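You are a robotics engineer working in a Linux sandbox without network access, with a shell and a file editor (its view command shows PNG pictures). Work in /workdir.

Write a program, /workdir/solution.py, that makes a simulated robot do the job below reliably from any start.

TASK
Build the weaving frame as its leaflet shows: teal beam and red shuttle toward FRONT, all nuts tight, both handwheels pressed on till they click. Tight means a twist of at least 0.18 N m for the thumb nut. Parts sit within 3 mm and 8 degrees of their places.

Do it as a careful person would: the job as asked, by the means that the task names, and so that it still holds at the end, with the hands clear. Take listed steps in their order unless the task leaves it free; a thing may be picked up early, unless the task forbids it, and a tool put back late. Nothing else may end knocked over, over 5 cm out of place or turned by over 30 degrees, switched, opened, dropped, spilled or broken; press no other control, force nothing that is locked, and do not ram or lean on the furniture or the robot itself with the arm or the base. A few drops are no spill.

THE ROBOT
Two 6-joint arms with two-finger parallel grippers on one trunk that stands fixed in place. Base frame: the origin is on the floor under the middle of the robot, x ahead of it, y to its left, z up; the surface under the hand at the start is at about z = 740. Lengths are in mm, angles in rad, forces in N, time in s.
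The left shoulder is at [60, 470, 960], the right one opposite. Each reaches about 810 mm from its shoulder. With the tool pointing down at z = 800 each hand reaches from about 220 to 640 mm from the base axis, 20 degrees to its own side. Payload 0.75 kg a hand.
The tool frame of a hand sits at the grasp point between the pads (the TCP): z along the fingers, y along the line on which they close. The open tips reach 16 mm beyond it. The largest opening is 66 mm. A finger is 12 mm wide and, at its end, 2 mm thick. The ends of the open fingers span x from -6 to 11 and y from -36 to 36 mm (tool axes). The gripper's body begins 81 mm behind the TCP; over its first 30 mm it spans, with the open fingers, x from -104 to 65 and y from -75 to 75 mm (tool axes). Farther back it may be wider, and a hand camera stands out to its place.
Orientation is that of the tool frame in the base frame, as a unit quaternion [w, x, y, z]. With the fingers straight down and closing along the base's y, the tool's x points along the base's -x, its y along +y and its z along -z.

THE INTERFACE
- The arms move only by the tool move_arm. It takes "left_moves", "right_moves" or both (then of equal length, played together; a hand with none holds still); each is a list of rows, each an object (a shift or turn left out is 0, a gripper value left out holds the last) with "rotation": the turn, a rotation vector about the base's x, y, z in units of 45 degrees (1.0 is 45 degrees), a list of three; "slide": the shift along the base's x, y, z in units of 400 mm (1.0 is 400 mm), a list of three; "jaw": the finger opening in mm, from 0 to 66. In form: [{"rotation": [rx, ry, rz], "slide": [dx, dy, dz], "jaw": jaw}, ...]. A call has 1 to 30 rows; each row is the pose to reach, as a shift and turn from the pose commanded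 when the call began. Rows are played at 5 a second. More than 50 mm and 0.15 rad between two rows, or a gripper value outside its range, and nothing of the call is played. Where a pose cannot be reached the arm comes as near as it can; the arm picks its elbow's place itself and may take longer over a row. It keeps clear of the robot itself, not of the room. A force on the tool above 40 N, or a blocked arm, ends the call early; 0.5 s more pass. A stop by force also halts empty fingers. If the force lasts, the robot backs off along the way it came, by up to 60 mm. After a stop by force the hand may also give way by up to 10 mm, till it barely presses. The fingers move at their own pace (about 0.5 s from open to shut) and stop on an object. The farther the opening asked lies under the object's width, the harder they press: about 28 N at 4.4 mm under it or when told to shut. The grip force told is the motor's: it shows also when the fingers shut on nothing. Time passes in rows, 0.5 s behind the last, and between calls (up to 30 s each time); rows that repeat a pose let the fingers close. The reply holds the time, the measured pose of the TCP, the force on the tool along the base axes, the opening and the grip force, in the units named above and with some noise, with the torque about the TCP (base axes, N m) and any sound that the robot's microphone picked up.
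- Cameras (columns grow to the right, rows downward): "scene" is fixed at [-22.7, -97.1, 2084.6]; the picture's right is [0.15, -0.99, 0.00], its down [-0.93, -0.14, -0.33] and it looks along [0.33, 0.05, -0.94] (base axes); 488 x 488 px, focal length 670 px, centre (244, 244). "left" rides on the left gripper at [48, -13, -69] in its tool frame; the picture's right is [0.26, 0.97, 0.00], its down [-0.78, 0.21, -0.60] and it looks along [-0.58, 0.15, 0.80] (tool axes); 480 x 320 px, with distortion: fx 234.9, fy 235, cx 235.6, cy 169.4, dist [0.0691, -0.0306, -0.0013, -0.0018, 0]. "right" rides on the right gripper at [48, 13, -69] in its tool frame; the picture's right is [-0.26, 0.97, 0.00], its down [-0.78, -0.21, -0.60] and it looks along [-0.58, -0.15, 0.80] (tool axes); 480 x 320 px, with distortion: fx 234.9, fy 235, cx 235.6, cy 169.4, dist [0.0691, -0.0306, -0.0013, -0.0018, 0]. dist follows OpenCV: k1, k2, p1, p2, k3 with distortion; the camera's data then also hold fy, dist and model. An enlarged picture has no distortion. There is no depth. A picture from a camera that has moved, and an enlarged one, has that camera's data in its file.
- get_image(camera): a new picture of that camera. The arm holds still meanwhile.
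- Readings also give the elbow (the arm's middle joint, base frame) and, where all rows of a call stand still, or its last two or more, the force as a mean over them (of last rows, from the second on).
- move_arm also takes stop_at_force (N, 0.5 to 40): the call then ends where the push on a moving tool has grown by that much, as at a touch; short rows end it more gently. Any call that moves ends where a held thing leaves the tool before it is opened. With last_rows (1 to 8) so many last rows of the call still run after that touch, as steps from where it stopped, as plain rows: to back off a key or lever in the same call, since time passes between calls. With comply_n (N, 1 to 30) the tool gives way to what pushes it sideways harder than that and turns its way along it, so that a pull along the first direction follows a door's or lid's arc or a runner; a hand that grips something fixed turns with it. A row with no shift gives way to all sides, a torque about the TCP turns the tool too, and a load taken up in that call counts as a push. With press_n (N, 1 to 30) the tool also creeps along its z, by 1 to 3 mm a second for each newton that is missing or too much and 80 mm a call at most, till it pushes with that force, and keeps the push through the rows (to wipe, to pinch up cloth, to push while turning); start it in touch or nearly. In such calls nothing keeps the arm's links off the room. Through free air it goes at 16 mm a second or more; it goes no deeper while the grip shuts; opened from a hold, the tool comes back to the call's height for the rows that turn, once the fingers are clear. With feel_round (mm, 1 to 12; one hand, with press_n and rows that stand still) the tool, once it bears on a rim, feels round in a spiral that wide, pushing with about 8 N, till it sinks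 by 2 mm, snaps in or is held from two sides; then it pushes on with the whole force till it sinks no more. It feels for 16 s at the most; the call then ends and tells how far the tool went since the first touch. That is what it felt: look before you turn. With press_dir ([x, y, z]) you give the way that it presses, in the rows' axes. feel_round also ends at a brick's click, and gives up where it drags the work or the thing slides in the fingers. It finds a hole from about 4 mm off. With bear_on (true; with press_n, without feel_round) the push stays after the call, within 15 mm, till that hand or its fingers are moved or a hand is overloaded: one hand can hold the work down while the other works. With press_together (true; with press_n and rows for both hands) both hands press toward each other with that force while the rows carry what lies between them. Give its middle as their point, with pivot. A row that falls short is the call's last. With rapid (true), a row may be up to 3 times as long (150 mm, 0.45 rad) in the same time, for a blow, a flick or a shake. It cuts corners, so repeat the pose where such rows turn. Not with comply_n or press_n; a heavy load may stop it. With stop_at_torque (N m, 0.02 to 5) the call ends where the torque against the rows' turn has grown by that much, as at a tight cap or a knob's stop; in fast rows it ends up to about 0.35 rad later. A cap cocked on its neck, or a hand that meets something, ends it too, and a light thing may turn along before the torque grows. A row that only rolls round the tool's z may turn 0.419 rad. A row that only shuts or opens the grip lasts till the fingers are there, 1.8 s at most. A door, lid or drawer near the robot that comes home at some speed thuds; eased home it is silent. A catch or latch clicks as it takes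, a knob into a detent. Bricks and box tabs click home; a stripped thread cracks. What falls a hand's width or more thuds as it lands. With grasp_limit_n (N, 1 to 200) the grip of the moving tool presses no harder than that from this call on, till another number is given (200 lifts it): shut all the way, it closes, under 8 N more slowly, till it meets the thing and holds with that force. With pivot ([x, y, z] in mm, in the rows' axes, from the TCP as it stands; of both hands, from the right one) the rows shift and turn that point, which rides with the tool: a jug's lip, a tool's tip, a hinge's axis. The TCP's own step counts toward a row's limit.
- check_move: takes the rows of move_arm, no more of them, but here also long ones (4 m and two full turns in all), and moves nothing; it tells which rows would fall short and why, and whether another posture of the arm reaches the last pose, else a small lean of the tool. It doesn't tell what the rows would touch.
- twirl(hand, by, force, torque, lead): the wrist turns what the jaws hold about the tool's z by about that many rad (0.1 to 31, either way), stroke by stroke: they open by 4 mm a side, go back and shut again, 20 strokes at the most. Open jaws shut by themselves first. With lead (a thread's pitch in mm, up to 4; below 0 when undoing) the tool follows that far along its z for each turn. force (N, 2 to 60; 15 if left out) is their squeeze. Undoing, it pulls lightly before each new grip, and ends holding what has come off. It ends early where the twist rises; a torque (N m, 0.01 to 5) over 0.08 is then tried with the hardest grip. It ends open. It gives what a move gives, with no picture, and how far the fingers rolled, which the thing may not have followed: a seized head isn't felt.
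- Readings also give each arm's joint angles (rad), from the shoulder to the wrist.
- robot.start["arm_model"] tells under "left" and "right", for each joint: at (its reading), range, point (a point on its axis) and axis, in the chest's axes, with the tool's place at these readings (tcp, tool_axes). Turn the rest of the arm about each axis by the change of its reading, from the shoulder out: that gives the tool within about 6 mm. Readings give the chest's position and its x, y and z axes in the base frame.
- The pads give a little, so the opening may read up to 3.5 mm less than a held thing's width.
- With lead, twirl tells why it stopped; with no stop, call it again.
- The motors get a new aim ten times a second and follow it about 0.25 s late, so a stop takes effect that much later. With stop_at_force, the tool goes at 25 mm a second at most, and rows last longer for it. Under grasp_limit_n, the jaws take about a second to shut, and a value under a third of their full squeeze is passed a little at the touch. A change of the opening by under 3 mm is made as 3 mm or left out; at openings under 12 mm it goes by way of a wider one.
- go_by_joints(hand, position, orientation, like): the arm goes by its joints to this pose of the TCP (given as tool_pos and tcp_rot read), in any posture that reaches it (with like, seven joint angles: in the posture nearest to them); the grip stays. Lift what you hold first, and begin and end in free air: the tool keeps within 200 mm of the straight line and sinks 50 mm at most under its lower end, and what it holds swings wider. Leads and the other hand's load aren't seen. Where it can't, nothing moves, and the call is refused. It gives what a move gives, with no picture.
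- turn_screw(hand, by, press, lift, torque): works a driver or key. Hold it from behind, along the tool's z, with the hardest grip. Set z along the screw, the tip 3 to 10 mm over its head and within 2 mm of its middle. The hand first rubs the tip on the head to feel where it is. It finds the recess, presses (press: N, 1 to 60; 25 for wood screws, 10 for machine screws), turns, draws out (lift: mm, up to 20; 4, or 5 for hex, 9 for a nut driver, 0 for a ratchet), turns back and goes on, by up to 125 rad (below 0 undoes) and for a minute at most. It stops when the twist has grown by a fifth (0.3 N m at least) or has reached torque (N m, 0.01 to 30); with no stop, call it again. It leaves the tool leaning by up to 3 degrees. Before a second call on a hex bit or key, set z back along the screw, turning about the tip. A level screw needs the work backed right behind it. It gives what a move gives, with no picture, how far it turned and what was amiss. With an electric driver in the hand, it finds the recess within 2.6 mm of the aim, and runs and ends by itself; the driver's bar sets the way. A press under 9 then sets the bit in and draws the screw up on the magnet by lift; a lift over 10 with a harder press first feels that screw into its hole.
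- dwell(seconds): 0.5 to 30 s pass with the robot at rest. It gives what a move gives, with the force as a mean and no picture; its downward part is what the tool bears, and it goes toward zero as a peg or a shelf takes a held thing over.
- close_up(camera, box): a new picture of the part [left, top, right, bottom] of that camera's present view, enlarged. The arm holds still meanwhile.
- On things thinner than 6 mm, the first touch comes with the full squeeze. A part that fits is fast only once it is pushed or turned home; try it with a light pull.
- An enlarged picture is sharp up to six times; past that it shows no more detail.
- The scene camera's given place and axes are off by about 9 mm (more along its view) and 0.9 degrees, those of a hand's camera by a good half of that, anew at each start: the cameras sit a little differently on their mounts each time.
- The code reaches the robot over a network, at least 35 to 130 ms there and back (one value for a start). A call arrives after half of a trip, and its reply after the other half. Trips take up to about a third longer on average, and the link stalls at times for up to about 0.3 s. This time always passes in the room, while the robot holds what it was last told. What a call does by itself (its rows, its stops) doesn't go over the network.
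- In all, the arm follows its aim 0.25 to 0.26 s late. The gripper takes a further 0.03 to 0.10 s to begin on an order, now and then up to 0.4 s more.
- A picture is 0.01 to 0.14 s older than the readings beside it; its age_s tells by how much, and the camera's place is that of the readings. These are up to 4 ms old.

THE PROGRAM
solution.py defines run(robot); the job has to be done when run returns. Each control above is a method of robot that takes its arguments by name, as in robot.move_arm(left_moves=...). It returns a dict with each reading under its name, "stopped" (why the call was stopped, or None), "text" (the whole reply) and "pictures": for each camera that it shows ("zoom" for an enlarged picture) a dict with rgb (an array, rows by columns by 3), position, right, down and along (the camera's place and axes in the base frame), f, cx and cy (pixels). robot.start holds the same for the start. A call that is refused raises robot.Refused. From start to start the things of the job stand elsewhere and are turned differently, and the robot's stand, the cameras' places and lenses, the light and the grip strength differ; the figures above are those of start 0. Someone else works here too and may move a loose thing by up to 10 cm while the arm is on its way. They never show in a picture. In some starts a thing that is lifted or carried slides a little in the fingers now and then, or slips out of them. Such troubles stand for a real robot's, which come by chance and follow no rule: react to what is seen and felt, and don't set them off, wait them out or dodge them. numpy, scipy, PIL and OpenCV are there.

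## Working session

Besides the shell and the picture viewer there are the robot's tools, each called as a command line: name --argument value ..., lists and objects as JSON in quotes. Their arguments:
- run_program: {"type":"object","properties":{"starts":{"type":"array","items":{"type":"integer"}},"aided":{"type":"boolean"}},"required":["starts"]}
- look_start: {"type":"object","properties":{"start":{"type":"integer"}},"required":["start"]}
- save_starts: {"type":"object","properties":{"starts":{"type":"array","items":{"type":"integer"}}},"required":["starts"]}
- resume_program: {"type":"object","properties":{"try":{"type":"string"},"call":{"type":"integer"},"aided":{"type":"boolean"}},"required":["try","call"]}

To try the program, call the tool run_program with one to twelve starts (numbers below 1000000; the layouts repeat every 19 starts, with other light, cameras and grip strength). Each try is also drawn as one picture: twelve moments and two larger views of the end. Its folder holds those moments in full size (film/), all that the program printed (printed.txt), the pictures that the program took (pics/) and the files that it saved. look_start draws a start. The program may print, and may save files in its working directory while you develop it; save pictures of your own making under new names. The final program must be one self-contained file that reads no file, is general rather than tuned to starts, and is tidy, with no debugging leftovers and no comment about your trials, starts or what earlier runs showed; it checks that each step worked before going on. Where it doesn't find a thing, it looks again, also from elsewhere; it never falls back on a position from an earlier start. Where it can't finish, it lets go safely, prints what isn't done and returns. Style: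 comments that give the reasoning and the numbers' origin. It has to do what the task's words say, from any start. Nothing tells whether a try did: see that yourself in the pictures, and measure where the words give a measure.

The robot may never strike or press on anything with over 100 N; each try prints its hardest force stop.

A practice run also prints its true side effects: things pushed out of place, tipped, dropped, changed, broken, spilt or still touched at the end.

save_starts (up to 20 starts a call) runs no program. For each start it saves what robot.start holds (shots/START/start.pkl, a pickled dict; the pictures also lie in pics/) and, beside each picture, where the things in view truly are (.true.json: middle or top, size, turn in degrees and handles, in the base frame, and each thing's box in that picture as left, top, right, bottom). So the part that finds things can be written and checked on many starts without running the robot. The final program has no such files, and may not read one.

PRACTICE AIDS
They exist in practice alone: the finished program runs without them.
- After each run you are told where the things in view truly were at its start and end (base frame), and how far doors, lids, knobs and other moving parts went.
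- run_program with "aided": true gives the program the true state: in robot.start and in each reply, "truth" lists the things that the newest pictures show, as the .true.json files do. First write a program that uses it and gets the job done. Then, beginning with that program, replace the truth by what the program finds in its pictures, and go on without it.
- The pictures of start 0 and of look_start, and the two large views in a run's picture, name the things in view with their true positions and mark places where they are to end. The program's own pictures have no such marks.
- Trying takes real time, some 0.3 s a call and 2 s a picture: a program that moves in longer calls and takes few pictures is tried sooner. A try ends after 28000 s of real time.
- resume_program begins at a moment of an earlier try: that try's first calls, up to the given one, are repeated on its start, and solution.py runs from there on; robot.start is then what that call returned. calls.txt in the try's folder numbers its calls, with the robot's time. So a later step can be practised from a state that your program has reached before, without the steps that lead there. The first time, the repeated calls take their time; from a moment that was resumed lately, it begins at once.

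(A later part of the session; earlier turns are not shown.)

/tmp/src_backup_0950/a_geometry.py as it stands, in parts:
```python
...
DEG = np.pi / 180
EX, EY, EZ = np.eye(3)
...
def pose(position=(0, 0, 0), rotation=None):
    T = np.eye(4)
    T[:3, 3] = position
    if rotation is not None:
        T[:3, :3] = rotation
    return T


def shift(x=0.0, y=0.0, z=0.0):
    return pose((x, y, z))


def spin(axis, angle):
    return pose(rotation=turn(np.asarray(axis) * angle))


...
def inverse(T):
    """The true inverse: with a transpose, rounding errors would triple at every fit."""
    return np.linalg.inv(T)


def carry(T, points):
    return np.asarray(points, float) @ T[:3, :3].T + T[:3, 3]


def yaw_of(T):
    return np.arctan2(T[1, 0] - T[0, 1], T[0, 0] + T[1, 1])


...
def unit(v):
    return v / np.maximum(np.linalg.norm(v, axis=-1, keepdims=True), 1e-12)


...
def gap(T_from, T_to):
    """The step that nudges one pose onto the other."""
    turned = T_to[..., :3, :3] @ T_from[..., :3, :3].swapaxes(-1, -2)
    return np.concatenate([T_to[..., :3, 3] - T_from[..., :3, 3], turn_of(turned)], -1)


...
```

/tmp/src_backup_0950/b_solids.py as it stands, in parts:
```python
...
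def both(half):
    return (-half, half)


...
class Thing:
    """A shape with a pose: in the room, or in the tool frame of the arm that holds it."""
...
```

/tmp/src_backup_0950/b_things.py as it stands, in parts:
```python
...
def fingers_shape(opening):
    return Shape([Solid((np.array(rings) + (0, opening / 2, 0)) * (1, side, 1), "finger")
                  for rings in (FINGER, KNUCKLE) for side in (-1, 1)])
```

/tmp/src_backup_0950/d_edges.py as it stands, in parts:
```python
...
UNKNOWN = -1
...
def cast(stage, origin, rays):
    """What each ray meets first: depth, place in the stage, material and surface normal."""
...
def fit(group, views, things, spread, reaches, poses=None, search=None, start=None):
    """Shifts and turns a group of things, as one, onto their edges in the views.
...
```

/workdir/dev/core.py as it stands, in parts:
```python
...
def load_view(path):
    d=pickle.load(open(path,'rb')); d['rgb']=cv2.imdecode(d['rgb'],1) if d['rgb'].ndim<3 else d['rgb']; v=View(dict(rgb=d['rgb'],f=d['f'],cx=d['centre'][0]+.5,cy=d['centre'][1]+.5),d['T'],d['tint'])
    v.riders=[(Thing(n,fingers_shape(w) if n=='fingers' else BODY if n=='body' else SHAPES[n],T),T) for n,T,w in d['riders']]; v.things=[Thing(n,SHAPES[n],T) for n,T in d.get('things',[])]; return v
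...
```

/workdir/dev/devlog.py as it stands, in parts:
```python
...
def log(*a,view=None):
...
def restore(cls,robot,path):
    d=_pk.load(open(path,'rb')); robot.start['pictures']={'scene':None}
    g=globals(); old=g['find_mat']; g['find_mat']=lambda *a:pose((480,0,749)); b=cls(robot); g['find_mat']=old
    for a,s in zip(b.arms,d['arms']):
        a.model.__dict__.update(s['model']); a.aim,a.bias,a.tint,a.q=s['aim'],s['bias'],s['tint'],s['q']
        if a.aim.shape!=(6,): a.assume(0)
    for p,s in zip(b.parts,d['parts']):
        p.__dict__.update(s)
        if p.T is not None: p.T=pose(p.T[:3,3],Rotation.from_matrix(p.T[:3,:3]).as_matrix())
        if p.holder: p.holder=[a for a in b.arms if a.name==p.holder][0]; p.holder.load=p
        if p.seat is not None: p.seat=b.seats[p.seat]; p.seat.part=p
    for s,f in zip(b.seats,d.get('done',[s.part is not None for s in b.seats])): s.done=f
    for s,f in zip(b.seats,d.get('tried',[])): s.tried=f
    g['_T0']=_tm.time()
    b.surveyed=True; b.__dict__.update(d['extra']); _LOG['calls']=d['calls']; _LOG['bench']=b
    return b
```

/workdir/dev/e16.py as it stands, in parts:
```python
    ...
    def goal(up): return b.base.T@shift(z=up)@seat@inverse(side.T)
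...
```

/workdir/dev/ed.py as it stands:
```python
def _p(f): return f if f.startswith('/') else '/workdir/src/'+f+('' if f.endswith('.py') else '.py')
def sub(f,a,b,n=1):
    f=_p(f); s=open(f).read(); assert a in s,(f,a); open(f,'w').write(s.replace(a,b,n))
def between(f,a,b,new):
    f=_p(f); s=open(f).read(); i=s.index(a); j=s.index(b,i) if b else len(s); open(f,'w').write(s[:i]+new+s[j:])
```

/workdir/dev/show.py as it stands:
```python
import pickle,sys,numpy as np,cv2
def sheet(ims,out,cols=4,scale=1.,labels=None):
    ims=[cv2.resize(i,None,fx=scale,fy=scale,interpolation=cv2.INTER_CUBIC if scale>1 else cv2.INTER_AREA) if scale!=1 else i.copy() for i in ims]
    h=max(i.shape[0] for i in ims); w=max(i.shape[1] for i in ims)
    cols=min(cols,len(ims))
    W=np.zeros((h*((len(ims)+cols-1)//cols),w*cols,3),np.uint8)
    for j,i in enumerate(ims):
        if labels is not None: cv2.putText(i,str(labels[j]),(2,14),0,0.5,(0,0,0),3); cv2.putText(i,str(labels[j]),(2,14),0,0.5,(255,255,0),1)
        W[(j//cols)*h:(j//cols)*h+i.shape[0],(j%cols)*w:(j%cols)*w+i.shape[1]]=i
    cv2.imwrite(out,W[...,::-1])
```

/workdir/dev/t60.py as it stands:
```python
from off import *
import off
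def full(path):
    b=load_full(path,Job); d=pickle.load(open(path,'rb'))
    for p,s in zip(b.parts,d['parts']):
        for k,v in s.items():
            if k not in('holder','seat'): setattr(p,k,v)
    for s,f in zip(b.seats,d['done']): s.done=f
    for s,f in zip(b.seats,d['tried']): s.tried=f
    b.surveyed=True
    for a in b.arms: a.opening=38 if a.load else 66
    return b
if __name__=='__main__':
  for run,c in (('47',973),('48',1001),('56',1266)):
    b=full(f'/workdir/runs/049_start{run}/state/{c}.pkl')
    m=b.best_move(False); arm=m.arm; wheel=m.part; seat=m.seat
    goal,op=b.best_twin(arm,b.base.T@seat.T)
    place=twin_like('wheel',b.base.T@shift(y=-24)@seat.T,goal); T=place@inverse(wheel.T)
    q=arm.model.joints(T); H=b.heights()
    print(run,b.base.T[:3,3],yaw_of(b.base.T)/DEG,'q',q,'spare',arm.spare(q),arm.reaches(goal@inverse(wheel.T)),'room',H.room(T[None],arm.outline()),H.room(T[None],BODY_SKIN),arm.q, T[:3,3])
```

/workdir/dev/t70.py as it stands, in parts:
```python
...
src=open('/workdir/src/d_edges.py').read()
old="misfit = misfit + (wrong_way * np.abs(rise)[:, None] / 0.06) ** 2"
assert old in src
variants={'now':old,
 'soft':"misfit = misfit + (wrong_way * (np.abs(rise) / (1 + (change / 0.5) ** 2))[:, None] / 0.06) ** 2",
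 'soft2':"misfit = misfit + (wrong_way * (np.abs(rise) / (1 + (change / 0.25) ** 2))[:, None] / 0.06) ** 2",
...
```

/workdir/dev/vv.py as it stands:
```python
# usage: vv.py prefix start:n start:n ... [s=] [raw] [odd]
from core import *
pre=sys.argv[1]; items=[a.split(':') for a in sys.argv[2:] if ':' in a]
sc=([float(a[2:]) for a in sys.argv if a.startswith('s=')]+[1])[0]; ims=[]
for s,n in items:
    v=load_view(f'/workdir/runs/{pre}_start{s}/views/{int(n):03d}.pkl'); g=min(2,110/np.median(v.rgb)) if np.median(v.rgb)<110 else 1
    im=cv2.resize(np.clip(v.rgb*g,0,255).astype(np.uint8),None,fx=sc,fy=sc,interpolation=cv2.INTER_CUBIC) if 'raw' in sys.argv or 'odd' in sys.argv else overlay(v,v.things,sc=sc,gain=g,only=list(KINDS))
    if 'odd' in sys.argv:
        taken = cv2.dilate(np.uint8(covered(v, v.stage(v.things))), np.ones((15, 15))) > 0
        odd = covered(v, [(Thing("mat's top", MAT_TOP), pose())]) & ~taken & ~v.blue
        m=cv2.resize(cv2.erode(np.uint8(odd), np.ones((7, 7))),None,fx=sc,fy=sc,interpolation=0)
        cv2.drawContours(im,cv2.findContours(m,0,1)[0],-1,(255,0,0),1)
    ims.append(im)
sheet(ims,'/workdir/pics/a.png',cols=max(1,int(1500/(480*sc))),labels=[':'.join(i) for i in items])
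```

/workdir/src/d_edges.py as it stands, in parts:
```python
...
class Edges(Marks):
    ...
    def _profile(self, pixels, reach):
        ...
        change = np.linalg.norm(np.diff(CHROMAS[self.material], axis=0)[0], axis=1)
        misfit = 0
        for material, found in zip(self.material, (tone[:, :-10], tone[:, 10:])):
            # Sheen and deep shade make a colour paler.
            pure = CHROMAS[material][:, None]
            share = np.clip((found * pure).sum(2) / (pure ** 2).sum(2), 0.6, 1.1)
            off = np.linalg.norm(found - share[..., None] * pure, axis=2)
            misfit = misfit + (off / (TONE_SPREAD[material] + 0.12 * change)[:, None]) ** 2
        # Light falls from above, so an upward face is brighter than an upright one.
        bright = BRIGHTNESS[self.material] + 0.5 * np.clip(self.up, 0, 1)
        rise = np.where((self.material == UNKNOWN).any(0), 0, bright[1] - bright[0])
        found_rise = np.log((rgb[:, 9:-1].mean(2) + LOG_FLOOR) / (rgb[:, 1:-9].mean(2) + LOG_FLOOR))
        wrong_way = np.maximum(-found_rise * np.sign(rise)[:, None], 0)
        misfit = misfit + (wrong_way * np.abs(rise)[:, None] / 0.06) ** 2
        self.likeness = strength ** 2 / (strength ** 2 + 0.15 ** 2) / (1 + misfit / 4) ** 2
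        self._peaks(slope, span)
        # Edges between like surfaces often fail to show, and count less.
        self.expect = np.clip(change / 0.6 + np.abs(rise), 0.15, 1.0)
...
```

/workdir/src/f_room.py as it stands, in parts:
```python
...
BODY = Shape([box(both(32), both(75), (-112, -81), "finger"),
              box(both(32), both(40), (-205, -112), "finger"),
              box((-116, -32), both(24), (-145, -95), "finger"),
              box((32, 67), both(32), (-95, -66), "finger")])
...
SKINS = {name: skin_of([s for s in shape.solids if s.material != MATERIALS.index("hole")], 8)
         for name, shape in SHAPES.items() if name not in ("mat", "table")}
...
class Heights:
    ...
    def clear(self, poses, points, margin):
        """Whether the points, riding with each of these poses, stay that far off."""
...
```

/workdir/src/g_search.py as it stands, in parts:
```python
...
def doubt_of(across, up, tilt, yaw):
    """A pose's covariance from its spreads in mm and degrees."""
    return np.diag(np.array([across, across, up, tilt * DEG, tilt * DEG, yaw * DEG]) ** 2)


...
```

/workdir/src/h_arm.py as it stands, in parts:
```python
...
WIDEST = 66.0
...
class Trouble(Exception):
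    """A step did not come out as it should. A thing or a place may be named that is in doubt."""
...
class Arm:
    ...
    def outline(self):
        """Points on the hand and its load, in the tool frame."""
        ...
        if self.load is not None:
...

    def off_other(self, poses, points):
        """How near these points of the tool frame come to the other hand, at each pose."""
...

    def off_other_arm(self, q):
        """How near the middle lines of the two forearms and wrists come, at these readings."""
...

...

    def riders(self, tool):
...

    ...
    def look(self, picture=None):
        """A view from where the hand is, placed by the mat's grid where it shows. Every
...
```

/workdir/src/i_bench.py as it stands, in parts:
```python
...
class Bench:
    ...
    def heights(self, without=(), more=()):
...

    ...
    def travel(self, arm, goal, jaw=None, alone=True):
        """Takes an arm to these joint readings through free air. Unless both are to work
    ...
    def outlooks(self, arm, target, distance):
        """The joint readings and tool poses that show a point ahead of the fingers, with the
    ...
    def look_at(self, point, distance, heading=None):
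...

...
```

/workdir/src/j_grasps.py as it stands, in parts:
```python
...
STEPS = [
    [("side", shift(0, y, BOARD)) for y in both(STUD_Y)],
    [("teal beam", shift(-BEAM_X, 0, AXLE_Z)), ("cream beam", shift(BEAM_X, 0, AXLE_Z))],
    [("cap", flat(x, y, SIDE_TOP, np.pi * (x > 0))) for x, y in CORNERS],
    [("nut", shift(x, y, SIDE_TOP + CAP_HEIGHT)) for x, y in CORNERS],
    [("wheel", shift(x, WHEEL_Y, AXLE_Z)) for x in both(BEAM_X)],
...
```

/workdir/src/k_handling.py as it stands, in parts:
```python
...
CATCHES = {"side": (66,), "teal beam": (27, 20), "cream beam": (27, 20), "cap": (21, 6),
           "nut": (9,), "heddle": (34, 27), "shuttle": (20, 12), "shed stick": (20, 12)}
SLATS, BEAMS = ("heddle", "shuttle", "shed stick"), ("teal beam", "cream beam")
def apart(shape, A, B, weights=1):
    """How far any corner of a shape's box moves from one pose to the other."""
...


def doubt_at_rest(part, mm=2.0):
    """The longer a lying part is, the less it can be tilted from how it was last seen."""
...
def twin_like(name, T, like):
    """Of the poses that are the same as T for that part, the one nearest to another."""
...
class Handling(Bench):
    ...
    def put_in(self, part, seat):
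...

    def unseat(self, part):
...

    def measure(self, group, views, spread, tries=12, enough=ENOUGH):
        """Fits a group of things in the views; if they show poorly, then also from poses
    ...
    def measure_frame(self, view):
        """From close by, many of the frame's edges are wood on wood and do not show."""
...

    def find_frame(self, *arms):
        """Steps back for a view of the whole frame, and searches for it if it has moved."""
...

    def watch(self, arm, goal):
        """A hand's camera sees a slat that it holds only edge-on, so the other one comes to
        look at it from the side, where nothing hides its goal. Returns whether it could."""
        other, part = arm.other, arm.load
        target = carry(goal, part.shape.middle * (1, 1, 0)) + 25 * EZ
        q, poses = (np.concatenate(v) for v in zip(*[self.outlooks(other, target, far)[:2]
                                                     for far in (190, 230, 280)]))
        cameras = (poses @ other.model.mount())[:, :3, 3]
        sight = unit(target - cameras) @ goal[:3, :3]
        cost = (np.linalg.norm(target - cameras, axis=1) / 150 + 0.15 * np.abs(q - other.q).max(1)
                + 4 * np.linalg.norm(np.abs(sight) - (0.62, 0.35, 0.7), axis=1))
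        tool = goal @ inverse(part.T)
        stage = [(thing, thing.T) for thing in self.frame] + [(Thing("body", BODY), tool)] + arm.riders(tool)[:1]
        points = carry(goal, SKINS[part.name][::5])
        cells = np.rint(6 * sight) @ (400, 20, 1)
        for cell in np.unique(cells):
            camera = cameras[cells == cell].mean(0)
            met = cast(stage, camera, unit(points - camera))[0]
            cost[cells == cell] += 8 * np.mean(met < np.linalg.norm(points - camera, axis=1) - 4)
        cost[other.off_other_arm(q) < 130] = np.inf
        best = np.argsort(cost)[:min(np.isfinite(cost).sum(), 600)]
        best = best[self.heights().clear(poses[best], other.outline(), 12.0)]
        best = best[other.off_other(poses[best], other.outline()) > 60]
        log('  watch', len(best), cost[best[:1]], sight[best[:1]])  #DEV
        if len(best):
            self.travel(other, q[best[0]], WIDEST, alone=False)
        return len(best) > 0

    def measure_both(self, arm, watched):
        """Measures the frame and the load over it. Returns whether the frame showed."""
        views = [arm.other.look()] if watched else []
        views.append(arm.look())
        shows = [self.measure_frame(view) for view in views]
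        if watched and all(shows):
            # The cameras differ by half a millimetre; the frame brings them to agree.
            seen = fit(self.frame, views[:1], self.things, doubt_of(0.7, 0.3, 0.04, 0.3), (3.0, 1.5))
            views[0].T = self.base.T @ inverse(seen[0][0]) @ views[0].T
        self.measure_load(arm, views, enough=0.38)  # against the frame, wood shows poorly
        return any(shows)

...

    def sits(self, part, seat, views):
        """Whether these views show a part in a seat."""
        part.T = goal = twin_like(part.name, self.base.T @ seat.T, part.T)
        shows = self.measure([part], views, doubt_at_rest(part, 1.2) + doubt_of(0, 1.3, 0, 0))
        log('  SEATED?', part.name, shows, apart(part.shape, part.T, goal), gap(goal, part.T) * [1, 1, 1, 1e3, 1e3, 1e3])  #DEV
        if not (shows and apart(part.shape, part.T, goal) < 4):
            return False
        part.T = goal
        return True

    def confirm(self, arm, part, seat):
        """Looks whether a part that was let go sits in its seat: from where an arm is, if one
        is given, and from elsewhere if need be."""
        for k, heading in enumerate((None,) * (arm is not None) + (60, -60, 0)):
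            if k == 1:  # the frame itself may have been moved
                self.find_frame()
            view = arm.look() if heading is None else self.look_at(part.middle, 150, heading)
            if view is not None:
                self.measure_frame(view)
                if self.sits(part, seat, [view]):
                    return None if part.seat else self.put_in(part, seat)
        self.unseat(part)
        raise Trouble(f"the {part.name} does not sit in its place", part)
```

```bash
cd /workdir/dev; cat > /tmp/x.py <<'E'
from ed import *
sub('d_edges','''        # Light falls from above, so an upward face is brighter than an upright one.
''','''        # Light falls from above, so an upward face is brighter than an upright one. Where the
        # colours differ, they tell more than the brightness does, which shade may reverse.
''')
sub('d_edges',"misfit = misfit + (wrong_way * np.abs(rise)[:, None] / 0.06) ** 2","misfit = misfit + (wrong_way * (np.abs(rise) / (1 + (change / 0.5) ** 2))[:, None] / 0.06) ** 2")
E
PYTHONPATH=. python /tmp/x.py; grep -n "SEATED\|#2[0-2][0-9] " ../runs/049_start45/log.txt | sed -E 's/  */ /g' | cut -c1-150 | tail -45; python vv.py 049 45:209 45:219 45:220 45:221 45:222 45:218
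```

```text
1489:[1182 1750s 3042] SEATED? wheel True 1.52 [-0.7 0.45 -1.17 -4.24 1.66 4.37]
1540:[1214 1796s 3108] #200 look left True [-0.4 0.2 -0.4 -1. -2.4 -0. ] 1
1543:[1214 1796s 3108] SEATED? heddle True 1.04 [-0.29 0.32 -0.66 3.6 0.33 6.66]
1548:[1217 1801s 3113] #201 look right True [-0.1 0.2 -0.1 0.5 -0.9 0.8] 1
1559:[1225 1809s 3123] #202 look right True [-0.8 -0.6 -0.1 0.6 -2.3 1. ] 4
1564:[1228 1817s 3134] #203 look left True [-0.1 -0.1 -0.3 0.2 1. 1.4] 2
1565:[1229 1817s 3134] #204 look right True [-0.3 -0.1 0. 0.7 -0.8 0.4] 0
1584:[1243 1829s 3148] #205 look left True [ 0. -0.1 -0.2 0.1 0.4 0. ] 0
1585:[1244 1829s 3148] #206 look right True [-0.5 -0. 0.2 0.5 -0.6 0.7] 1
1598:[1252 1836s 3166] #207 look left True [ 0.2 -0. -0.3 -0.5 0.9 0.2] 1
1599:[1253 1836s 3167] #208 look right True [-0.1 -0.1 0. 0.7 -0.1 1. ] 0
1605:[1256 1839s 3179] #209 look left True [ 0.2 -0.3 -0. 0.7 0.9 0.4] 1
1608:[1256 1839s 3179] SEATED? shuttle True 1.28 [-0.42 -0.13 0.39 10.76 24.91 6.58]
1613:[1260 1853s 3188] #210 look right True [-0.4 0.3 -0.1 0.6 0.2 -2. ] 3
1623:[1267 1860s 3197] #211 look right True [-0.3 -0.3 -0.3 -0.1 -0.9 0.6] 2
1628:[1270 1868s 3207] #212 look left True [-0.5 0.3 0.3 -1.7 -1.3 -0.2] 3
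1629:[1271 1868s 3208] #213 look right True [-0.5 -0.1 0. 1.3 -0. 1. ] 2
1642:[1279 1875s 3218] #214 look left True [-0.5 0.3 0. -1.4 -1.2 -0.5] 2
1643:[1280 1875s 3219] #215 look right True [-0.5 -0.1 -0.1 0.2 -0. 1.2] 2
1656:[1288 1881s 3238] #216 look left True [-0.2 0.1 0. -0.6 -0.8 -0.7] 1
1657:[1289 1881s 3238] #217 look right True [-0.8 -0.3 0.2 1.1 -0.3 0.3] 5
1663:[1292 1886s 3249] #218 look left True [-0.6 0.3 0.1 -1. -0.8 -0.2] 3
1666:[1292 1886s 3249] SEATED? shed stick True 0.76 [ 0.31 0.06 -0.02 -3.01 -6.79 5.17]
1670:[1295 1891s 3253] #219 look right False [0. 0. 0. 0. 0. 0.] False
1674:[1297 1897s 3258] #220 look right False [0. 0. 0. 0. 0. 0.] False
1676:[1299 1901s 3262] #221 look right False [0. 0. 0. 0. 0. 0.] False
1678:[1299 1901s 3262] SEATED? side True 1.6 [-0.8 0.58 -0.35 5.03 -5.21 -6.64]
1680:[1299 1901s 3262] SEATED? side True 2.96 [-0.06 1.08 -1.65 14.38 -8.59 -9.27]
1682:[1299 1901s 3262] SEATED? teal beam True 2.4 [-0.08 -0.69 -2.09 -1.84 0.72 3.44]
1684:[1299 1901s 3262] SEATED? cream beam True 1.26 [ 0.16 0.99 -0.65 -0.39 0.15 1.09]
1686:[1299 1901s 3262] SEATED? cap True 2.57 [-1.05 -0.23 -0.26 2.05 -8.63 34.61]
1688:[1299 1901s 3262] SEATED? cap True 0.89 [ -0.29 -0.08 -0.24 -15.29 -3.86 -9.7 ]
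1690:[1299 1901s 3262] SEATED? cap True 0.89 [ 0.09 0.5 -0.27 -0.09 9.63 -22.63]
1692:[1299 1901s 3262] SEATED? cap True 2.4 [ -0.12 1.07 -0.92 -17.38 10.98 16.77]
1694:[1299 1901s 3262] SEATED? nut True 0.53 [-0.32 -0.31 0.12 1.98 -2.51 0. ]
1696:[1299 1901s 3262] SEATED? nut True 0.46 [-0.07 0.21 -0.23 -2.99 -6.88 0. ]
1698:[1299 1901s 3262] SEATED? nut True 0.77 [ 0.24 0.39 0.52 6.15 -0.73 0. ]
1700:[1299 1901s 3262] SEATED? nut True 1.3 [-0.32 1.05 -0.26 -7.8 -2.81 -0. ]
1702:[1299 1901s 3262] SEATED? wheel True 1.59 [ -1.38 0.5 -0.48 -11.97 4.69 -2.46]
1704:[1299 1901s 3263] SEATED? wheel True 1.34 [ 0.04 0.82 0.81 -5.38 2.11 -7.54]
1706:[1299 1901s 3263] SEATED? heddle True 1.69 [ 0.01 0.3 -1.56 1.25 -0.16 3.56]
1708:[1299 1901s 3263] SEATED? shuttle True 3.68 [ 0.63 -1.59 1.22 -4.09 -4.66 23.93]
1710:[1299 1901s 3264] SEATED? shed stick False 0.0 [0. 0. 0. 0. 0. 0.]
1713:[1302 1910s 3269] #222 look left True [-1. 0.7 0.3 -0.5 -0.6 -1.1] 4
1716:[1302 1910s 3270] SEATED? shed stick True 2.06 [-1.46 1.06 0.35 9.46 26.2 0.19]
```

View /workdir/pics/a.png

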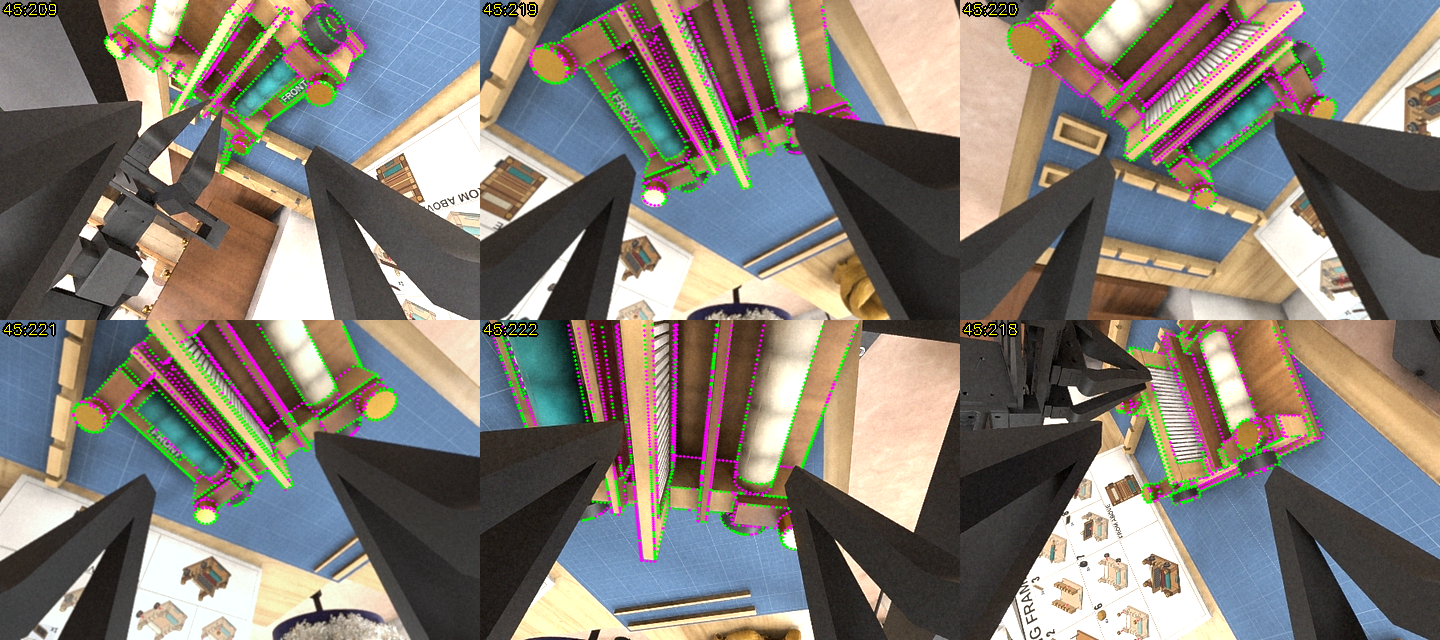

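```bash
cd /workdir/dev; for s in 38 40 41 53; do echo == $s; grep -n "SEATED? \(shu\|shed\|hedd\)\|#[0-9]* look" ../runs/049_start$s/log.txt | grep -B1 SEATED | sed -E 's/  */ /g' | cut -c1-100 | grep -v '^--' | tail -18; done
cat > t71.py <<'E'
from core import *
RISE={'shuttle':12,'shed stick':12,'heddle':28,'teal beam':20,'cream beam':20}
def hyps(name):
    r=RISE[name]
    return [pose()]+[shift(z=r/2)@spin(EX,s*r/140) for s in (1,-1)]+[shift(z=r)]
def test(run,ns,names=('shuttle','shed stick','heddle')):
    vs=[load_view(f'/workdir/runs/{run}/views/{n:03d}.pkl') for n in ns]
    th=vs[-1].things; base=[t for t in th if t.name=='base'][0]
    for t in th:
        if t.name not in names: continue
        seat=[T for st in STEPS for n,T in st if n==t.name][0]
        if np.linalg.norm((base.T@seat-t.T)[:3,3])>20: continue
        t.T=base.T@seat; out=[]
        for H in hyps(t.name):
            P,_,m=fit([t],vs,th,doubt_of(1.2,.8,.3,.8),(3.,1.5),[t.T@H]); out.append(m)
        print(run,ns,f'{t.name:10s}',np.round(out,2),'lead',round(out[0]-max(out[1:]),2))
if __name__=='__main__':
    for ns in ([209],[218],[219],[220],[221],[222],[219,220,221]): test('049_start45',ns)
E
python t71.py
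```

```text
== 38
1643:[1343 2080s 3852] #207 look left True [-0.8 -0. 0.1 0.7 0. -0.7] 5
1646:[1343 2080s 3852] SEATED? heddle True 0.76 [-0.19 0.03 -0.48 5.01 -0.11 -2.11]
1705:[1382 2128s 3900] #216 look left True [-0.5 0.7 0.3 -0.7 1.4 -2.4] 4
1708:[1382 2128s 3900] SEATED? shed stick True 0.8 [-0.27 0.48 -0.28 12.18 -1.07 -1.15]
1762:[1416 2174s 3950] #225 look left True [-0.7 0.7 0.3 0. 1.8 -0.7] 7
1765:[1416 2174s 3951] SEATED? shuttle True 2.23 [ 0.79 -1.2 0.36 -40.13 4.29 -7.03]
1775:[1424 2194s 3962] #228 look left True [-0.6 0.2 -0.2 0.3 1. -0.3] 3
1805:[1424 2194s 3962] SEATED? heddle True 2.71 [-0.05 2.13 -0.98 27.63 2.28 0.37]
1807:[1424 2194s 3963] SEATED? shuttle True 0.45 [-0.08 -0.1 0.13 11.74 0.14 -0.54]
1809:[1424 2194s 3963] SEATED? shed stick True 5.68 [ -1.86 3.47 2.26 122.33 -3.15 -1.2 ]
1812:[1427 2204s 3968] #229 look right True [-1. 0.4 0. -0.2 0.2 -1.1] 6
1815:[1427 2204s 3968] SEATED? shed stick False 0.0 [0. 0. 0. 0. 0. 0.]
1817:[1429 2210s 3972] #230 look right True [-0.8 0.5 -0. -0.7 1.5 -1.1] 9
1820:[1429 2210s 3972] SEATED? shed stick True 4.35 [ -0.33 -3.03 0.32 -120.46 5.43 -3.61]
1822:[1431 2213s 3974] #231 look right True [-0.6 -0. 0. 0.1 0.1 0.1] 3
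1825:[1431 2213s 3975] SEATED? shed stick True 3.94 [ 0.18 2.52 0.09 72.32 -2.37 -10.27]
== 40
1657:[1224 1752s 2875] SEATED? shuttle False 0.0 [0. 0. 0. 0. 0. 0.]
1659:[1226 1759s 2879] #219 look left False [0. 0. 0. 0. 0. 0.] False
1662:[1226 1759s 2880] SEATED? shuttle False 0.0 [0. 0. 0. 0. 0. 0.]
1664:[1228 1763s 2883] #220 look left True [-0.3 -0. 0. -0.6 0.1 0. ] 1
1667:[1228 1763s 2883] SEATED? shuttle False 0.0 [0. 0. 0. 0. 0. 0.]
1691:[1244 1784s 2902] #227 look left False [0. 0. 0. 0. 0. 0.] False
1721:[1244 1784s 2903] SEATED? heddle True 0.79 [ 0.24 -0.13 -0.55 0.67 0.62 2.44]
1723:[1244 1784s 2904] SEATED? shuttle False 0.0 [0. 0. 0. 0. 0. 0.]
1725:[1246 1788s 2906] #228 look left False [0. 0. 0. 0. 0. 0.] False
1728:[1246 1788s 2907] SEATED? shuttle True 4.5 [ 1.96 -1.68 2.89 5.39 -72.45 -3.16]
1730:[1248 1794s 2911] #229 look left False [0. 0. 0. 0. 0. 0.] False
1733:[1248 1794s 2912] SEATED? shuttle False 0.0 [0. 0. 0. 0. 0. 0.]
1735:[1250 1798s 2915] #230 look left True [-0.1 -0.2 0.3 -1.2 1.2 -0.3] 2
1738:[1250 1798s 2915] SEATED? shuttle False 0.0 [0. 0. 0. 0. 0. 0.]
1762:[1266 1819s 2933] #237 look left False [0. 0. 0. 0. 0. 0.] False
1792:[1266 1819s 2934] SEATED? heddle True 1.14 [-0.15 -0.49 -0.81 1.8 0.47 2.45]
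1794:[1266 1819s 2935] SEATED? shuttle True 1.48 [ 0.6 -0.51 1.05 1.54 -20.64 -0.74]
1796:[1266 1819s 2935] SEATED? shed stick True 1.0 [ 0.27 0.15 -0.66 2. -4.27 3.34]
== 41
1671:[1268 1828s 3634] #208 look left False [0. 0. 0. 0. 0. 0.] False
1674:[1268 1828s 3635] SEATED? heddle True 0.6 [-0.34 0.02 -0.02 0.24 -2.09 1.37]
1734:[1309 1882s 3713] #217 look left True [-0.6 0.5 0.2 1.3 -1.1 -0.1] 6
1737:[1309 1882s 3713] SEATED? shuttle True 1.23 [ 0.56 0.21 0.68 -5.18 -26.68 -3.36]
1795:[1350 1944s 3781] #226 look left True [-0.1 0. 0.3 1.8 0.5 0.5] 2
1798:[1350 1944s 3781] SEATED? shed stick True 0.79 [ 0.05 -0.56 0.28 1.8 2.25 -2.08]
1808:[1358 1966s 3796] #229 look right True [-0.9 0.6 -0.1 0.7 -0.6 0. ] 6
1838:[1358 1966s 3797] SEATED? heddle True 1.61 [-0.33 -0.79 -1.1 1.31 -2.48 -0.24]
1840:[1358 1966s 3797] SEATED? shuttle True 0.98 [ 0.37 -0.48 0.43 -3.48 -26.61 -0.82]
1842:[1358 1966s 3797] SEATED? shed stick True 1.14 [ 0.44 -0.89 -0.44 -0.32 -2.44 -1.06]
== 53
1885:[1479 2099s 3973] #229 look left False [0. 0. 0. 0. 0. 0.] False
1888:[1479 2099s 3973] SEATED? heddle True 1.48 [-0.78 0.39 -0.23 -0.63 1.11 7.12]
1945:[1516 2140s 4013] #238 look left False [0. 0. 0. 0. 0. 0.] False
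1948:[1516 2140s 4013] SEATED? shuttle True 1.47 [ -0.04 -0.51 0.66 -23.31 -28.01 3.97]
2742:[2080 2728s 4861] #333 look left False [0. 0. 0. 0. 0. 0.] False
2745:[2080 2728s 4861] SEATED? shed stick False 0.0 [0. 0. 0. 0. 0. 0.]
2748:[2083 2734s 4865] #334 look left True [-1.2 0.1 0.3 -0.4 1.3 1.2] 13
2751:[2083 2734s 4866] SEATED? shed stick False 0.0 [0. 0. 0. 0. 0. 0.]
2753:[2085 2740s 4869] #335 look left False [0. 0. 0. 0. 0. 0.] False
2756:[2085 2740s 4869] SEATED? shed stick False 0.0 [0. 0. 0. 0. 0. 0.]
2758:[2087 2743s 4871] #336 look left True [-1.9 1.2 -0.3 0.7 -0.7 -0.5] 28
2761:[2087 2743s 4872] SEATED? shed stick False 0.0 [0. 0. 0. 0. 0. 0.]
049_start45 [209] heddle     [0.58 0.51 0.41 0.36] lead 0.06
049_start45 [209] shuttle    [0.69 0.74 0.71 0.72] lead -0.05
049_start45 [218] heddle     [0.86 0.23 0.19 0.37] lead 0.49
049_start45 [218] shuttle    [0.22 0.2  0.16 0.22] lead -0.0
049_start45 [218] shed stick [0.72 0.45 0.42 0.33] lead 0.26
049_start45 [219] heddle     [0.63 0.39 0.41 0.19] lead 0.22
049_start45 [219] shuttle    [0.46 0.63 0.41 0.51] lead -0.17
049_start45 [219] shed stick [0.48 0.5  0.45 0.44] lead -0.02
049_start45 [220] heddle     [0.66 0.22 0.19 0.18] lead 0.43
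049_start45 [220] shuttle    [0.37 0.53 0.28 0.25] lead -0.16
049_start45 [220] shed stick [0.29 0.29 0.22 0.29] lead -0.0
049_start45 [221] heddle     [0.64 0.35 0.28 0.22] lead 0.29
049_start45 [221] shuttle    [0.68 0.67 0.34 0.42] lead 0.01
049_start45 [221] shed stick [0.39 0.4  0.39 0.35] lead -0.01
049_start45 [222] heddle     [0.7  0.32 0.34 0.21] lead 0.36
049_start45 [222] shuttle    [0.82 0.76 0.5  0.38] lead 0.05
049_start45 [222] shed stick [0.54 0.56 0.54 0.55] lead -0.01
049_start45 [219, 220, 221] heddle     [0.65 0.32 0.31 0.15] lead 0.32
049_start45 [219, 220, 221] shuttle    [0.64 0.63 0.44 0.34] lead 0.01
049_start45 [219, 220, 221] shed stick [0.37 0.28 0.3  0.3 ] lead 0.07
```

```bash
cd /workdir/dev; cat > /tmp/x.py <<'E'
from ed import *
between('k_handling','    def watch(self, arm, goal):','    def measure_both(self, arm, watched):','''    def side_views(self, arm, part, T, more=(), shunned=()):
        """The joint readings and tool poses from which an arm's camera sees the face of a long
        part at pose T, best first, and their costs. more: what else may hide it."""
        target, points = carry(T, part.shape.middle), carry(T, SKINS[part.name][::5])
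        q, poses = (np.concatenate(v) for v in zip(*[self.outlooks(arm, target, far)[:2]
                                                     for far in (190, 230, 280)]))
        mount = arm.model.mount()
        cameras = (poses @ mount)[:, :3, 3]
        sight = unit(target - cameras)
        cost = (np.linalg.norm(target - cameras, axis=1) / 150 + 0.15 * np.abs(q - arm.q).max(1)
                + 4 * np.linalg.norm(np.abs(sight @ T[:3, :3]) - (0.66, 0.3, 0.69), axis=1))
        for view in shunned:
            cost += 1.5 * (sight @ unit(target - view.T[:3, 3]) > np.cos(15 * DEG))
        # Both ends should be in the picture, and clear of the fingers.
        ends = inverse(poses @ mount) @ T @ np.array([[0, 0], both(75), [12, 12], [1, 1]])
        ends = (ends[:, :3] / ends[:, 2:3]).swapaxes(1, 2).reshape(-1, 3)
        lost = cast([(Thing("fingers", fingers_shape(WIDEST)), inverse(mount))], np.zeros(3), ends)[1] != UNKNOWN
        cost += (lost | (np.abs(ends[:, :2]) > (0.95, 0.66)).any(1)).reshape(-1, 2).sum(1)
        stage = [(thing, thing.T) for thing in self.frame if thing is not part] + list(more)
        cells = np.rint(6 * sight) @ (400, 20, 1)
        for cell in np.unique(cells):
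            camera = cameras[cells == cell].mean(0)
            met = cast(stage, camera, unit(points - camera))[0]
            cost[cells == cell] += 6 * np.mean(met < np.linalg.norm(points - camera, axis=1) - 4)
        best = np.argsort(cost)[:900]
        best = best[self.heights().clear(poses[best], arm.outline(), 12.0)]
        return q[best], poses[best], cost[best]

    def watch(self, arm, goal):
        """A hand's camera sees a slat that it holds only edge-on, so the other one comes to
        look at it from the side, where nothing hides its goal. Returns whether it could."""
        other, tool = arm.other, goal @ inverse(arm.load.T)
        q, poses, cost = self.side_views(other, arm.load, shift(z=12) @ goal,
                                         [(Thing("body", BODY), tool), arm.riders(tool)[0]])
        free = (other.off_other_arm(q) > 130) & (other.off_other(poses, other.outline()) > 60)
        log('  watch', free.sum(), cost[free][:1])  #DEV
        if free.any():
            self.travel(other, q[free][0], WIDEST, alone=False)
        return free.any()

    def look_across(self, part, shunned):
        """A view of a long part from the side, by either arm, and from elsewhere than before."""
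        offers = [(cost[0], arm, q[0]) for arm in self.arms
                  for q, _, cost in [self.side_views(arm, part, part.T, (), shunned)] if len(q)]
        if not offers:
            return None
        _, arm, q = min(offers, key=lambda offer: offer[0])
        self.travel(arm, q, WIDEST)
        return arm.look()

''')
between('k_handling','    def sits(self, part, seat, views):',None,'''    def sits(self, part, seat, views):
        """Whether these views show a part in a seat."""
        part.T = goal = twin_like(part.name, self.base.T @ seat.T, part.T)
        if part.name in SLATS + BEAMS:
            # Its long edges agree in part even with one end, or both, on top of the sides.
            rise = CATCHES[part.name][-1]
            poses = [goal @ shift(z=up * rise) @ spin(EX, tip * rise / 140)
                     for up, tip in ((0, 0), (0.5, 1), (0.5, -1), (1, 0))]
            merits = np.array([[fit([part], [view], self.things, doubt_of(1.2, 0.8, 0.3, 0.8), (3.0, 1.5), [T])[2]
                                for T in poses] for view in views])
            seated, *others = merits.sum(0)
            part.T = poses[merits.sum(0).argmax()]
            log('  SEATED?', part.name, merits.round(2).tolist())  #DEV
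            return merits[:, 0].max() > 0.42 and seated > max(others) + 0.16 - 0.04 * len(views)
        shows = self.measure([part], views, doubt_at_rest(part, 1.2) + doubt_of(0, 1.3, 0, 0))
        log('  SEATED?', part.name, shows, apart(part.shape, part.T, goal), gap(goal, part.T) * [1, 1, 1, 1e3, 1e3, 1e3])  #DEV
        if not (shows and apart(part.shape, part.T, goal) < 4):
            return False
        part.T = goal
        return True

    def confirm(self, arm, part, seat):
        """Looks whether a part that was let go sits in its seat: from where an arm is, if one
        is given, and from elsewhere if need be."""
        long, views = part.name in SLATS + BEAMS, []
        for k, heading in enumerate((None,) * (arm is not None) + (60, -60, 0)):
            if k == 1 + long:  # the frame itself may have been moved
                self.find_frame()
            if heading is None:
                view = arm.look()
            else:
                view = self.look_across(part, views) if long else self.look_at(part.middle, 150, heading)
            if view is not None:
                self.measure_frame(view)
                views = views * long + [view]
                if self.sits(part, seat, views):
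                    return None if part.seat else self.put_in(part, seat)
        self.unseat(part)
        raise Trouble(f"the {part.name} does not sit in its place", part)
''')
E
PYTHONPATH=. python /tmp/x.py; cat off.py; cat ../src/a_geometry.py | sed -n 1,82p
```

```text
from core import *
class FakeRobot:
    start={}
def load_bench(path,cls=None,dxy=(0,0)):
    d=pickle.load(open(path,'rb')); cls=cls or Bench
    r=FakeRobot(); r.start={'pictures':{'scene':None}}
    for n in ('left','right'):
        r.start.update({n+'_joint angles':list(np.insert(REST,2,0)),n+'_tcp_rot':[0,0,1,0],n+'_tool_pos':[0,0,0],n+'_width':66,n+'_ft_force':[0,0,0],n+'_wrist_torque':[0,0,0]})
    import core; old=core.find_mat; core.find_mat=lambda *a:pose((480,0,749)); b=cls(r); core.find_mat=old
    for a,s in zip(b.arms,d['arms']):
        a.model.__dict__.update(s['model']); a.model.first_stand=shift(-dxy[0],-dxy[1])@a.model.first_stand; a.q=REST.copy(); a.assume(0)
    for p,s in zip(b.parts,d['parts']): p.T=s['T']
    return b
STATES={0:'021_start0/state/44',7:'021_start7/state/44',13:'021_start13/state/44',8:'012_start8/state/44',1:'023_start20/state/44',2:'023_start21/state/44',3:'023_start22/state/44',4:'023_start23/state/46',5:'023_start24/state/44',6:'023_start25/state/44',9:'023_start28/state/44',10:'023_start29/state/46'}
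def layout(k,cls=None):
    fake={15:(5,(0,50)),18:(13,(-100,0)),12:(2,(0,50)),17:(10,(-50,0)),16:(3,(-50,50))}
    k,d=fake.get(k,(k,(0,0)))
    return load_bench(f'/workdir/runs/{STATES[k]}.pkl',cls,d)
def load_full(path,cls):
    b=load_bench(path,cls); d=pickle.load(open(path,'rb'))
    for a,s in zip(b.arms,d['arms']): a.q=s['q']; a.bias=s['bias']
    for p,s in zip(b.parts,d['parts']):
        if s['holder']: p.holder=[a for a in b.arms if a.name==s['holder']][0]; p.holder.load=p
        if s['seat'] is not None: p.seat=b.seats[s['seat']]; p.seat.part=p
    return b
import collections
import itertools
import re

import cv2
import numpy as np
from scipy.spatial.transform import Rotation

# ======================================================================================
# Poses. Lengths are in mm; angles are in rad unless a name or comment says degrees.
# ======================================================================================

DEG = np.pi / 180
EX, EY, EZ = np.eye(3)


def turn(vector):
    """Rotation matrix of a rotation vector."""
    return cv2.Rodrigues(np.array(vector, float))[0]


def turn_of(matrix):
    """Rotation vector of a rotation matrix or a pose, or of each in a row of them."""
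    return Rotation.from_matrix(matrix[..., :3, :3]).as_rotvec()


def pose(position=(0, 0, 0), rotation=None):
    T = np.eye(4)
    T[:3, 3] = position
    if rotation is not None:
        T[:3, :3] = rotation
    return T


def shift(x=0.0, y=0.0, z=0.0):
    return pose((x, y, z))


def spin(axis, angle):
    return pose(rotation=turn(np.asarray(axis) * angle))


def flat(x, y, z, yaw):
    return shift(x, y, z) @ spin(EZ, yaw)


def inverse(T):
    """The true inverse: with a transpose, rounding errors would triple at every fit."""
    return np.linalg.inv(T)


def carry(T, points):
    return np.asarray(points, float) @ T[:3, :3].T + T[:3, 3]


def yaw_of(T):
    return np.arctan2(T[1, 0] - T[0, 1], T[0, 0] + T[1, 1])


def wrap(angle):
    return (angle + np.pi) % (2 * np.pi) - np.pi


def unit(v):
    return v / np.maximum(np.linalg.norm(v, axis=-1, keepdims=True), 1e-12)


def nudge(T, step):
    """T shifted by step[:3] and turned about its own origin by step[3:] (outer axes)."""
    return pose(T[:3, 3] + step[:3], turn(step[3:]) @ T[:3, :3])


def gap(T_from, T_to):
    """The step that nudges one pose onto the other."""
    turned = T_to[..., :3, :3] @ T_from[..., :3, :3].swapaxes(-1, -2)
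    return np.concatenate([T_to[..., :3, 3] - T_from[..., :3, 3], turn_of(turned)], -1)


def size_of(step):
    """A step's length in mm and its turn in degrees."""
    return np.linalg.norm(step[:3]), np.linalg.norm(step[3:]) / DEG
```

```bash
cd /workdir/dev; sed -i 's/a.q=REST.copy(); a.assume(0)/a.q=REST.copy(); a.aim=a.q.copy()/' off.py; sed -i "s/        if a.aim.shape!=(6,): a.assume(0)/        pass/" devlog.py; cat > t72.py <<'E'
from t60 import *
for s in (38,40,41,45,53):
    f=sorted(glob.glob(f'/workdir/runs/049_start{s}/state/*.pkl'),key=lambda p:int(os.path.basename(p)[:-4]))[-1]
    b=full(f); print(s,b.base.T[:2,3].round(),round(yaw_of(b.base.T)/DEG))
    for a in b.arms: a.load=None
    for seat in b.seats[-3:]:
        p=[p for p in b.parts if p.name==seat.name][0]; p.holder=None; p.T=b.base.T@seat.T
        if not p.seat: b.put_in(p,seat)
    for seat in b.seats[-3:]+b.seats[2:4]:
        p=seat.part; t=time.time(); o=[]
        for a in b.arms:
            q,P,c=b.side_views(a,p,p.T)
            if len(q):
                cam=(P[0]@a.model.mount())[:3,3]; o.append((a.name,round(c[0],1),(unit(p.middle-cam)@b.base.T[:3,:3]).round(2).tolist(),round(np.linalg.norm(p.middle-cam))))
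        print('  ',p.name,o,round(time.time()-t,1))
E
python t72.py
```

```text
38 [-94.  55.] -93
   heddle [('left', np.float64(2.4), [0.57, -0.27, -0.78], 190), ('right', np.float64(2.5), [-0.56, 0.21, -0.8], 190)] 0.4
   shuttle [('left', np.float64(1.7), [0.68, -0.29, -0.67], 190), ('right', np.float64(3.1), [-0.38, -0.08, -0.92], 190)] 0.4
   shed stick [('left', np.float64(3.3), [0.38, 0.47, -0.8], 190), ('right', np.float64(1.7), [-0.65, -0.32, -0.69], 190)] 0.4
   teal beam [('left', np.float64(2.4), [0.14, -0.24, -0.96], 190), ('right', np.float64(2.9), [0.15, 0.41, -0.9], 230)] 0.4
   cream beam [('left', np.float64(2.1), [0.53, 0.27, -0.8], 190), ('right', np.float64(2.2), [-0.74, -0.29, -0.6], 190)] 0.4
40 [-72.  50.] 6
   heddle [('left', np.float64(2.5), [0.49, -0.3, -0.82], 190), ('right', np.float64(2.6), [0.56, 0.34, -0.75], 190)] 0.4
   shuttle [('left', np.float64(1.6), [0.67, 0.31, -0.68], 190), ('right', np.float64(1.7), [0.68, -0.29, -0.68], 190)] 0.4
   shed stick [('left', np.float64(2.2), [-0.67, -0.27, -0.69], 190), ('right', np.float64(3.0), [-0.53, 0.43, -0.73], 190)] 0.3
   teal beam [('left', np.float64(2.1), [0.66, -0.29, -0.69], 190), ('right', np.float64(2.3), [0.66, -0.26, -0.71], 190)] 0.4
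   cream beam [('left', np.float64(2.5), [-0.55, -0.22, -0.81], 190), ('right', np.float64(3.1), [0.59, 0.25, -0.77], 190)] 0.4
41 [-64. -33.] -6
   heddle [('left', np.float64(2.6), [0.54, -0.35, -0.76], 190), ('right', np.float64(2.5), [0.55, 0.27, -0.79], 190)] 0.3
   shuttle [('left', np.float64(2.0), [0.7, -0.33, -0.64], 190), ('right', np.float64(1.8), [0.66, -0.28, -0.7], 190)] 0.3
   shed stick [('left', np.float64(3.2), [-0.41, -0.43, -0.8], 190), ('right', np.float64(1.9), [-0.64, 0.31, -0.7], 190)] 0.3
   teal beam [('left', np.float64(2.4), [0.62, -0.24, -0.75], 190), ('right', np.float64(2.4), [0.64, -0.33, -0.69], 190)] 0.4
   cream beam [('left', np.float64(3.3), [-0.06, -0.36, -0.93], 190), ('right', np.float64(2.5), [-0.22, 0.18, -0.96], 190)] 0.3
45 [-60. -26.] 159
   heddle [('left', np.float64(2.6), [-0.51, 0.36, -0.78], 190), ('right', np.float64(2.6), [-0.53, -0.21, -0.82], 190)] 0.3
   shuttle [('left', np.float64(2.9), [-0.41, 0.41, -0.81], 190), ('right', np.float64(1.9), [0.67, -0.3, -0.68], 190)] 0.3
   shed stick [('left', np.float64(1.9), [-0.67, -0.3, -0.68], 190), ('right', np.float64(1.9), [-0.69, -0.25, -0.68], 190)] 0.3
   teal beam [('left', np.float64(2.8), [0.27, 0.33, -0.9], 190), ('right', np.float64(2.5), [0.47, -0.26, -0.84], 190)] 0.4
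   cream beam [('left', np.float64(2.4), [-0.67, -0.28, -0.68], 190), ('right', np.float64(2.3), [-0.68, -0.28, -0.68], 190)] 0.4
53 [-42.  -4.] -35
   heddle [('left', np.float64(2.6), [0.53, -0.35, -0.77], 190), ('right', np.float64(2.7), [0.53, 0.26, -0.81], 190)] 0.3
   shuttle [('left', np.float64(1.7), [0.67, -0.3, -0.68], 190), ('right', np.float64(2.0), [0.71, 0.26, -0.65], 190)] 0.3
   shed stick [('left', np.float64(3.2), [0.33, -0.41, -0.85], 190), ('right', np.float64(2.4), [-0.7, 0.21, -0.68], 190)] 0.3
   teal beam [('left', np.float64(2.1), [-0.36, -0.28, -0.89], 190), ('right', np.float64(2.5), [-0.33, 0.27, -0.9], 230)] 0.4
   cream beam [('left', np.float64(2.9), [-0.17, -0.34, -0.93], 190), ('right', np.float64(2.8), [-0.48, 0.24, -0.84], 190)] 0.3
```

```bash
cd /workdir; grep -h TROUBLE runs/049_*/log.txt | sed -E 's/^\[[^]]*\] //' | sed -E 's/[0-9.]+ mm/X mm/' | sort | uniq -c | sort -rn; for s in 38 39 40 41 42 43 45 47 48 51 53 56; do grep -B3 "TROUBLE something unknown" runs/049_start$s/log.txt | grep -E "#[0-9]+ look|odd" | sed -E "s/  */ /g; s/^/$s: /" | cut -c1-60; done
```

```text
     27 TROUBLE no free way for the right arm
     21 TROUBLE the frame is not to be found
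     15 TROUBLE no way to bring the side to its place
     12 TROUBLE something unknown lies on the mat
     12 TROUBLE no way to bring the cap to its place
      6 TROUBLE the nut is not where it was
      5 TROUBLE the wheel does not sit in its place
      5 TROUBLE the teal beam is not where it was
      5 TROUBLE the fingers did not get round the base
      4 TROUBLE the wheel does not click on its stub
      4 TROUBLE the fingers did not get round the nut
      4 TROUBLE the fingers did not get round the cap
      4 TROUBLE a nut is not on its stud
      3 TROUBLE the cap is not where it was
      2 TROUBLE the shuttle does not sit in its place
      2 TROUBLE the shed stick does not go in
      2 TROUBLE the left arm was held up on its way
      1 TROUBLE the shed stick does not sit in its place
      1 TROUBLE the nut lies otherwise than planned for
      1 TROUBLE the left arm does not get the side over its place
      1 TROUBLE the heddle does not show in the hand
      1 TROUBLE the fingers shut to X mm on the shed stick
      1 TROUBLE the fingers did not get round the side
      1 TROUBLE the fingers did not get round the heddle
      1 TROUBLE the fingers did not get round the cream beam
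      1 TROUBLE the cap has turned too far in the fingers
      1 TROUBLE the cap does not show in the hand
      1 TROUBLE the cap does not go in
      1 TROUBLE no way to bring the shed stick to its place
      1 TROUBLE no free way for the left arm
      1 TROUBLE a move was refused: row 1 steps farther than a row can; nothing moved
40: [1120 1611s 2722] #191 look right True [-0.3 -0.3 -0.1 0
40: [1120 1611s 2722] odd 347.8
41: [48 85s 132] #17 look left True [ 0.1 -0.2 -0.2 -0.5 1.6
41: [48 85s 132] odd 354.82
41: [59 114s 149] #20 look left True [ 0.5 -0. 0.5 0.6 -0.5 
41: [59 114s 149] odd 438.8
41: [70 144s 166] #23 look left True [-0.4 0.5 0.2 0. -1.1 -
41: [70 144s 166] odd 505.83
41: [81 173s 184] #26 look left True [-0.3 0.3 -0.2 0.5 -1.1
41: [81 173s 184] odd 512.39
41: [92 202s 202] #29 look left False [ 0.2 -19.8 -0.1 -1.3 
41: [92 202s 202] odd 384.59
41: [103 231s 221] #32 look left False [ 0.9 -19.6 0.4 -1.5 
41: [103 231s 221] odd 329.09
41: [1123 1661s 3274] #180 look right True [ 0.2 -0. 0.7 2.3
41: [1123 1661s 3274] odd 219.2
47: [48 85s 132] #17 look left True [-0.5 -0. 0.1 0.9 -2.2 0
47: [48 85s 132] odd 338.79
47: [189 262s 359] #38 look right True [-0.1 -0.3 0. 0.2 0.3
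47: [189 262s 359] odd 218.15
47: [201 288s 375] #42 look right True [ 0. 0.9 -0.3 -3.1 0.
47: [201 288s 375] odd 231.16
53: [50 87s 115] #18 look left True [-0.3 0.6 0.1 -0.4 -0.3 
53: [50 87s 115] odd 311.89
```

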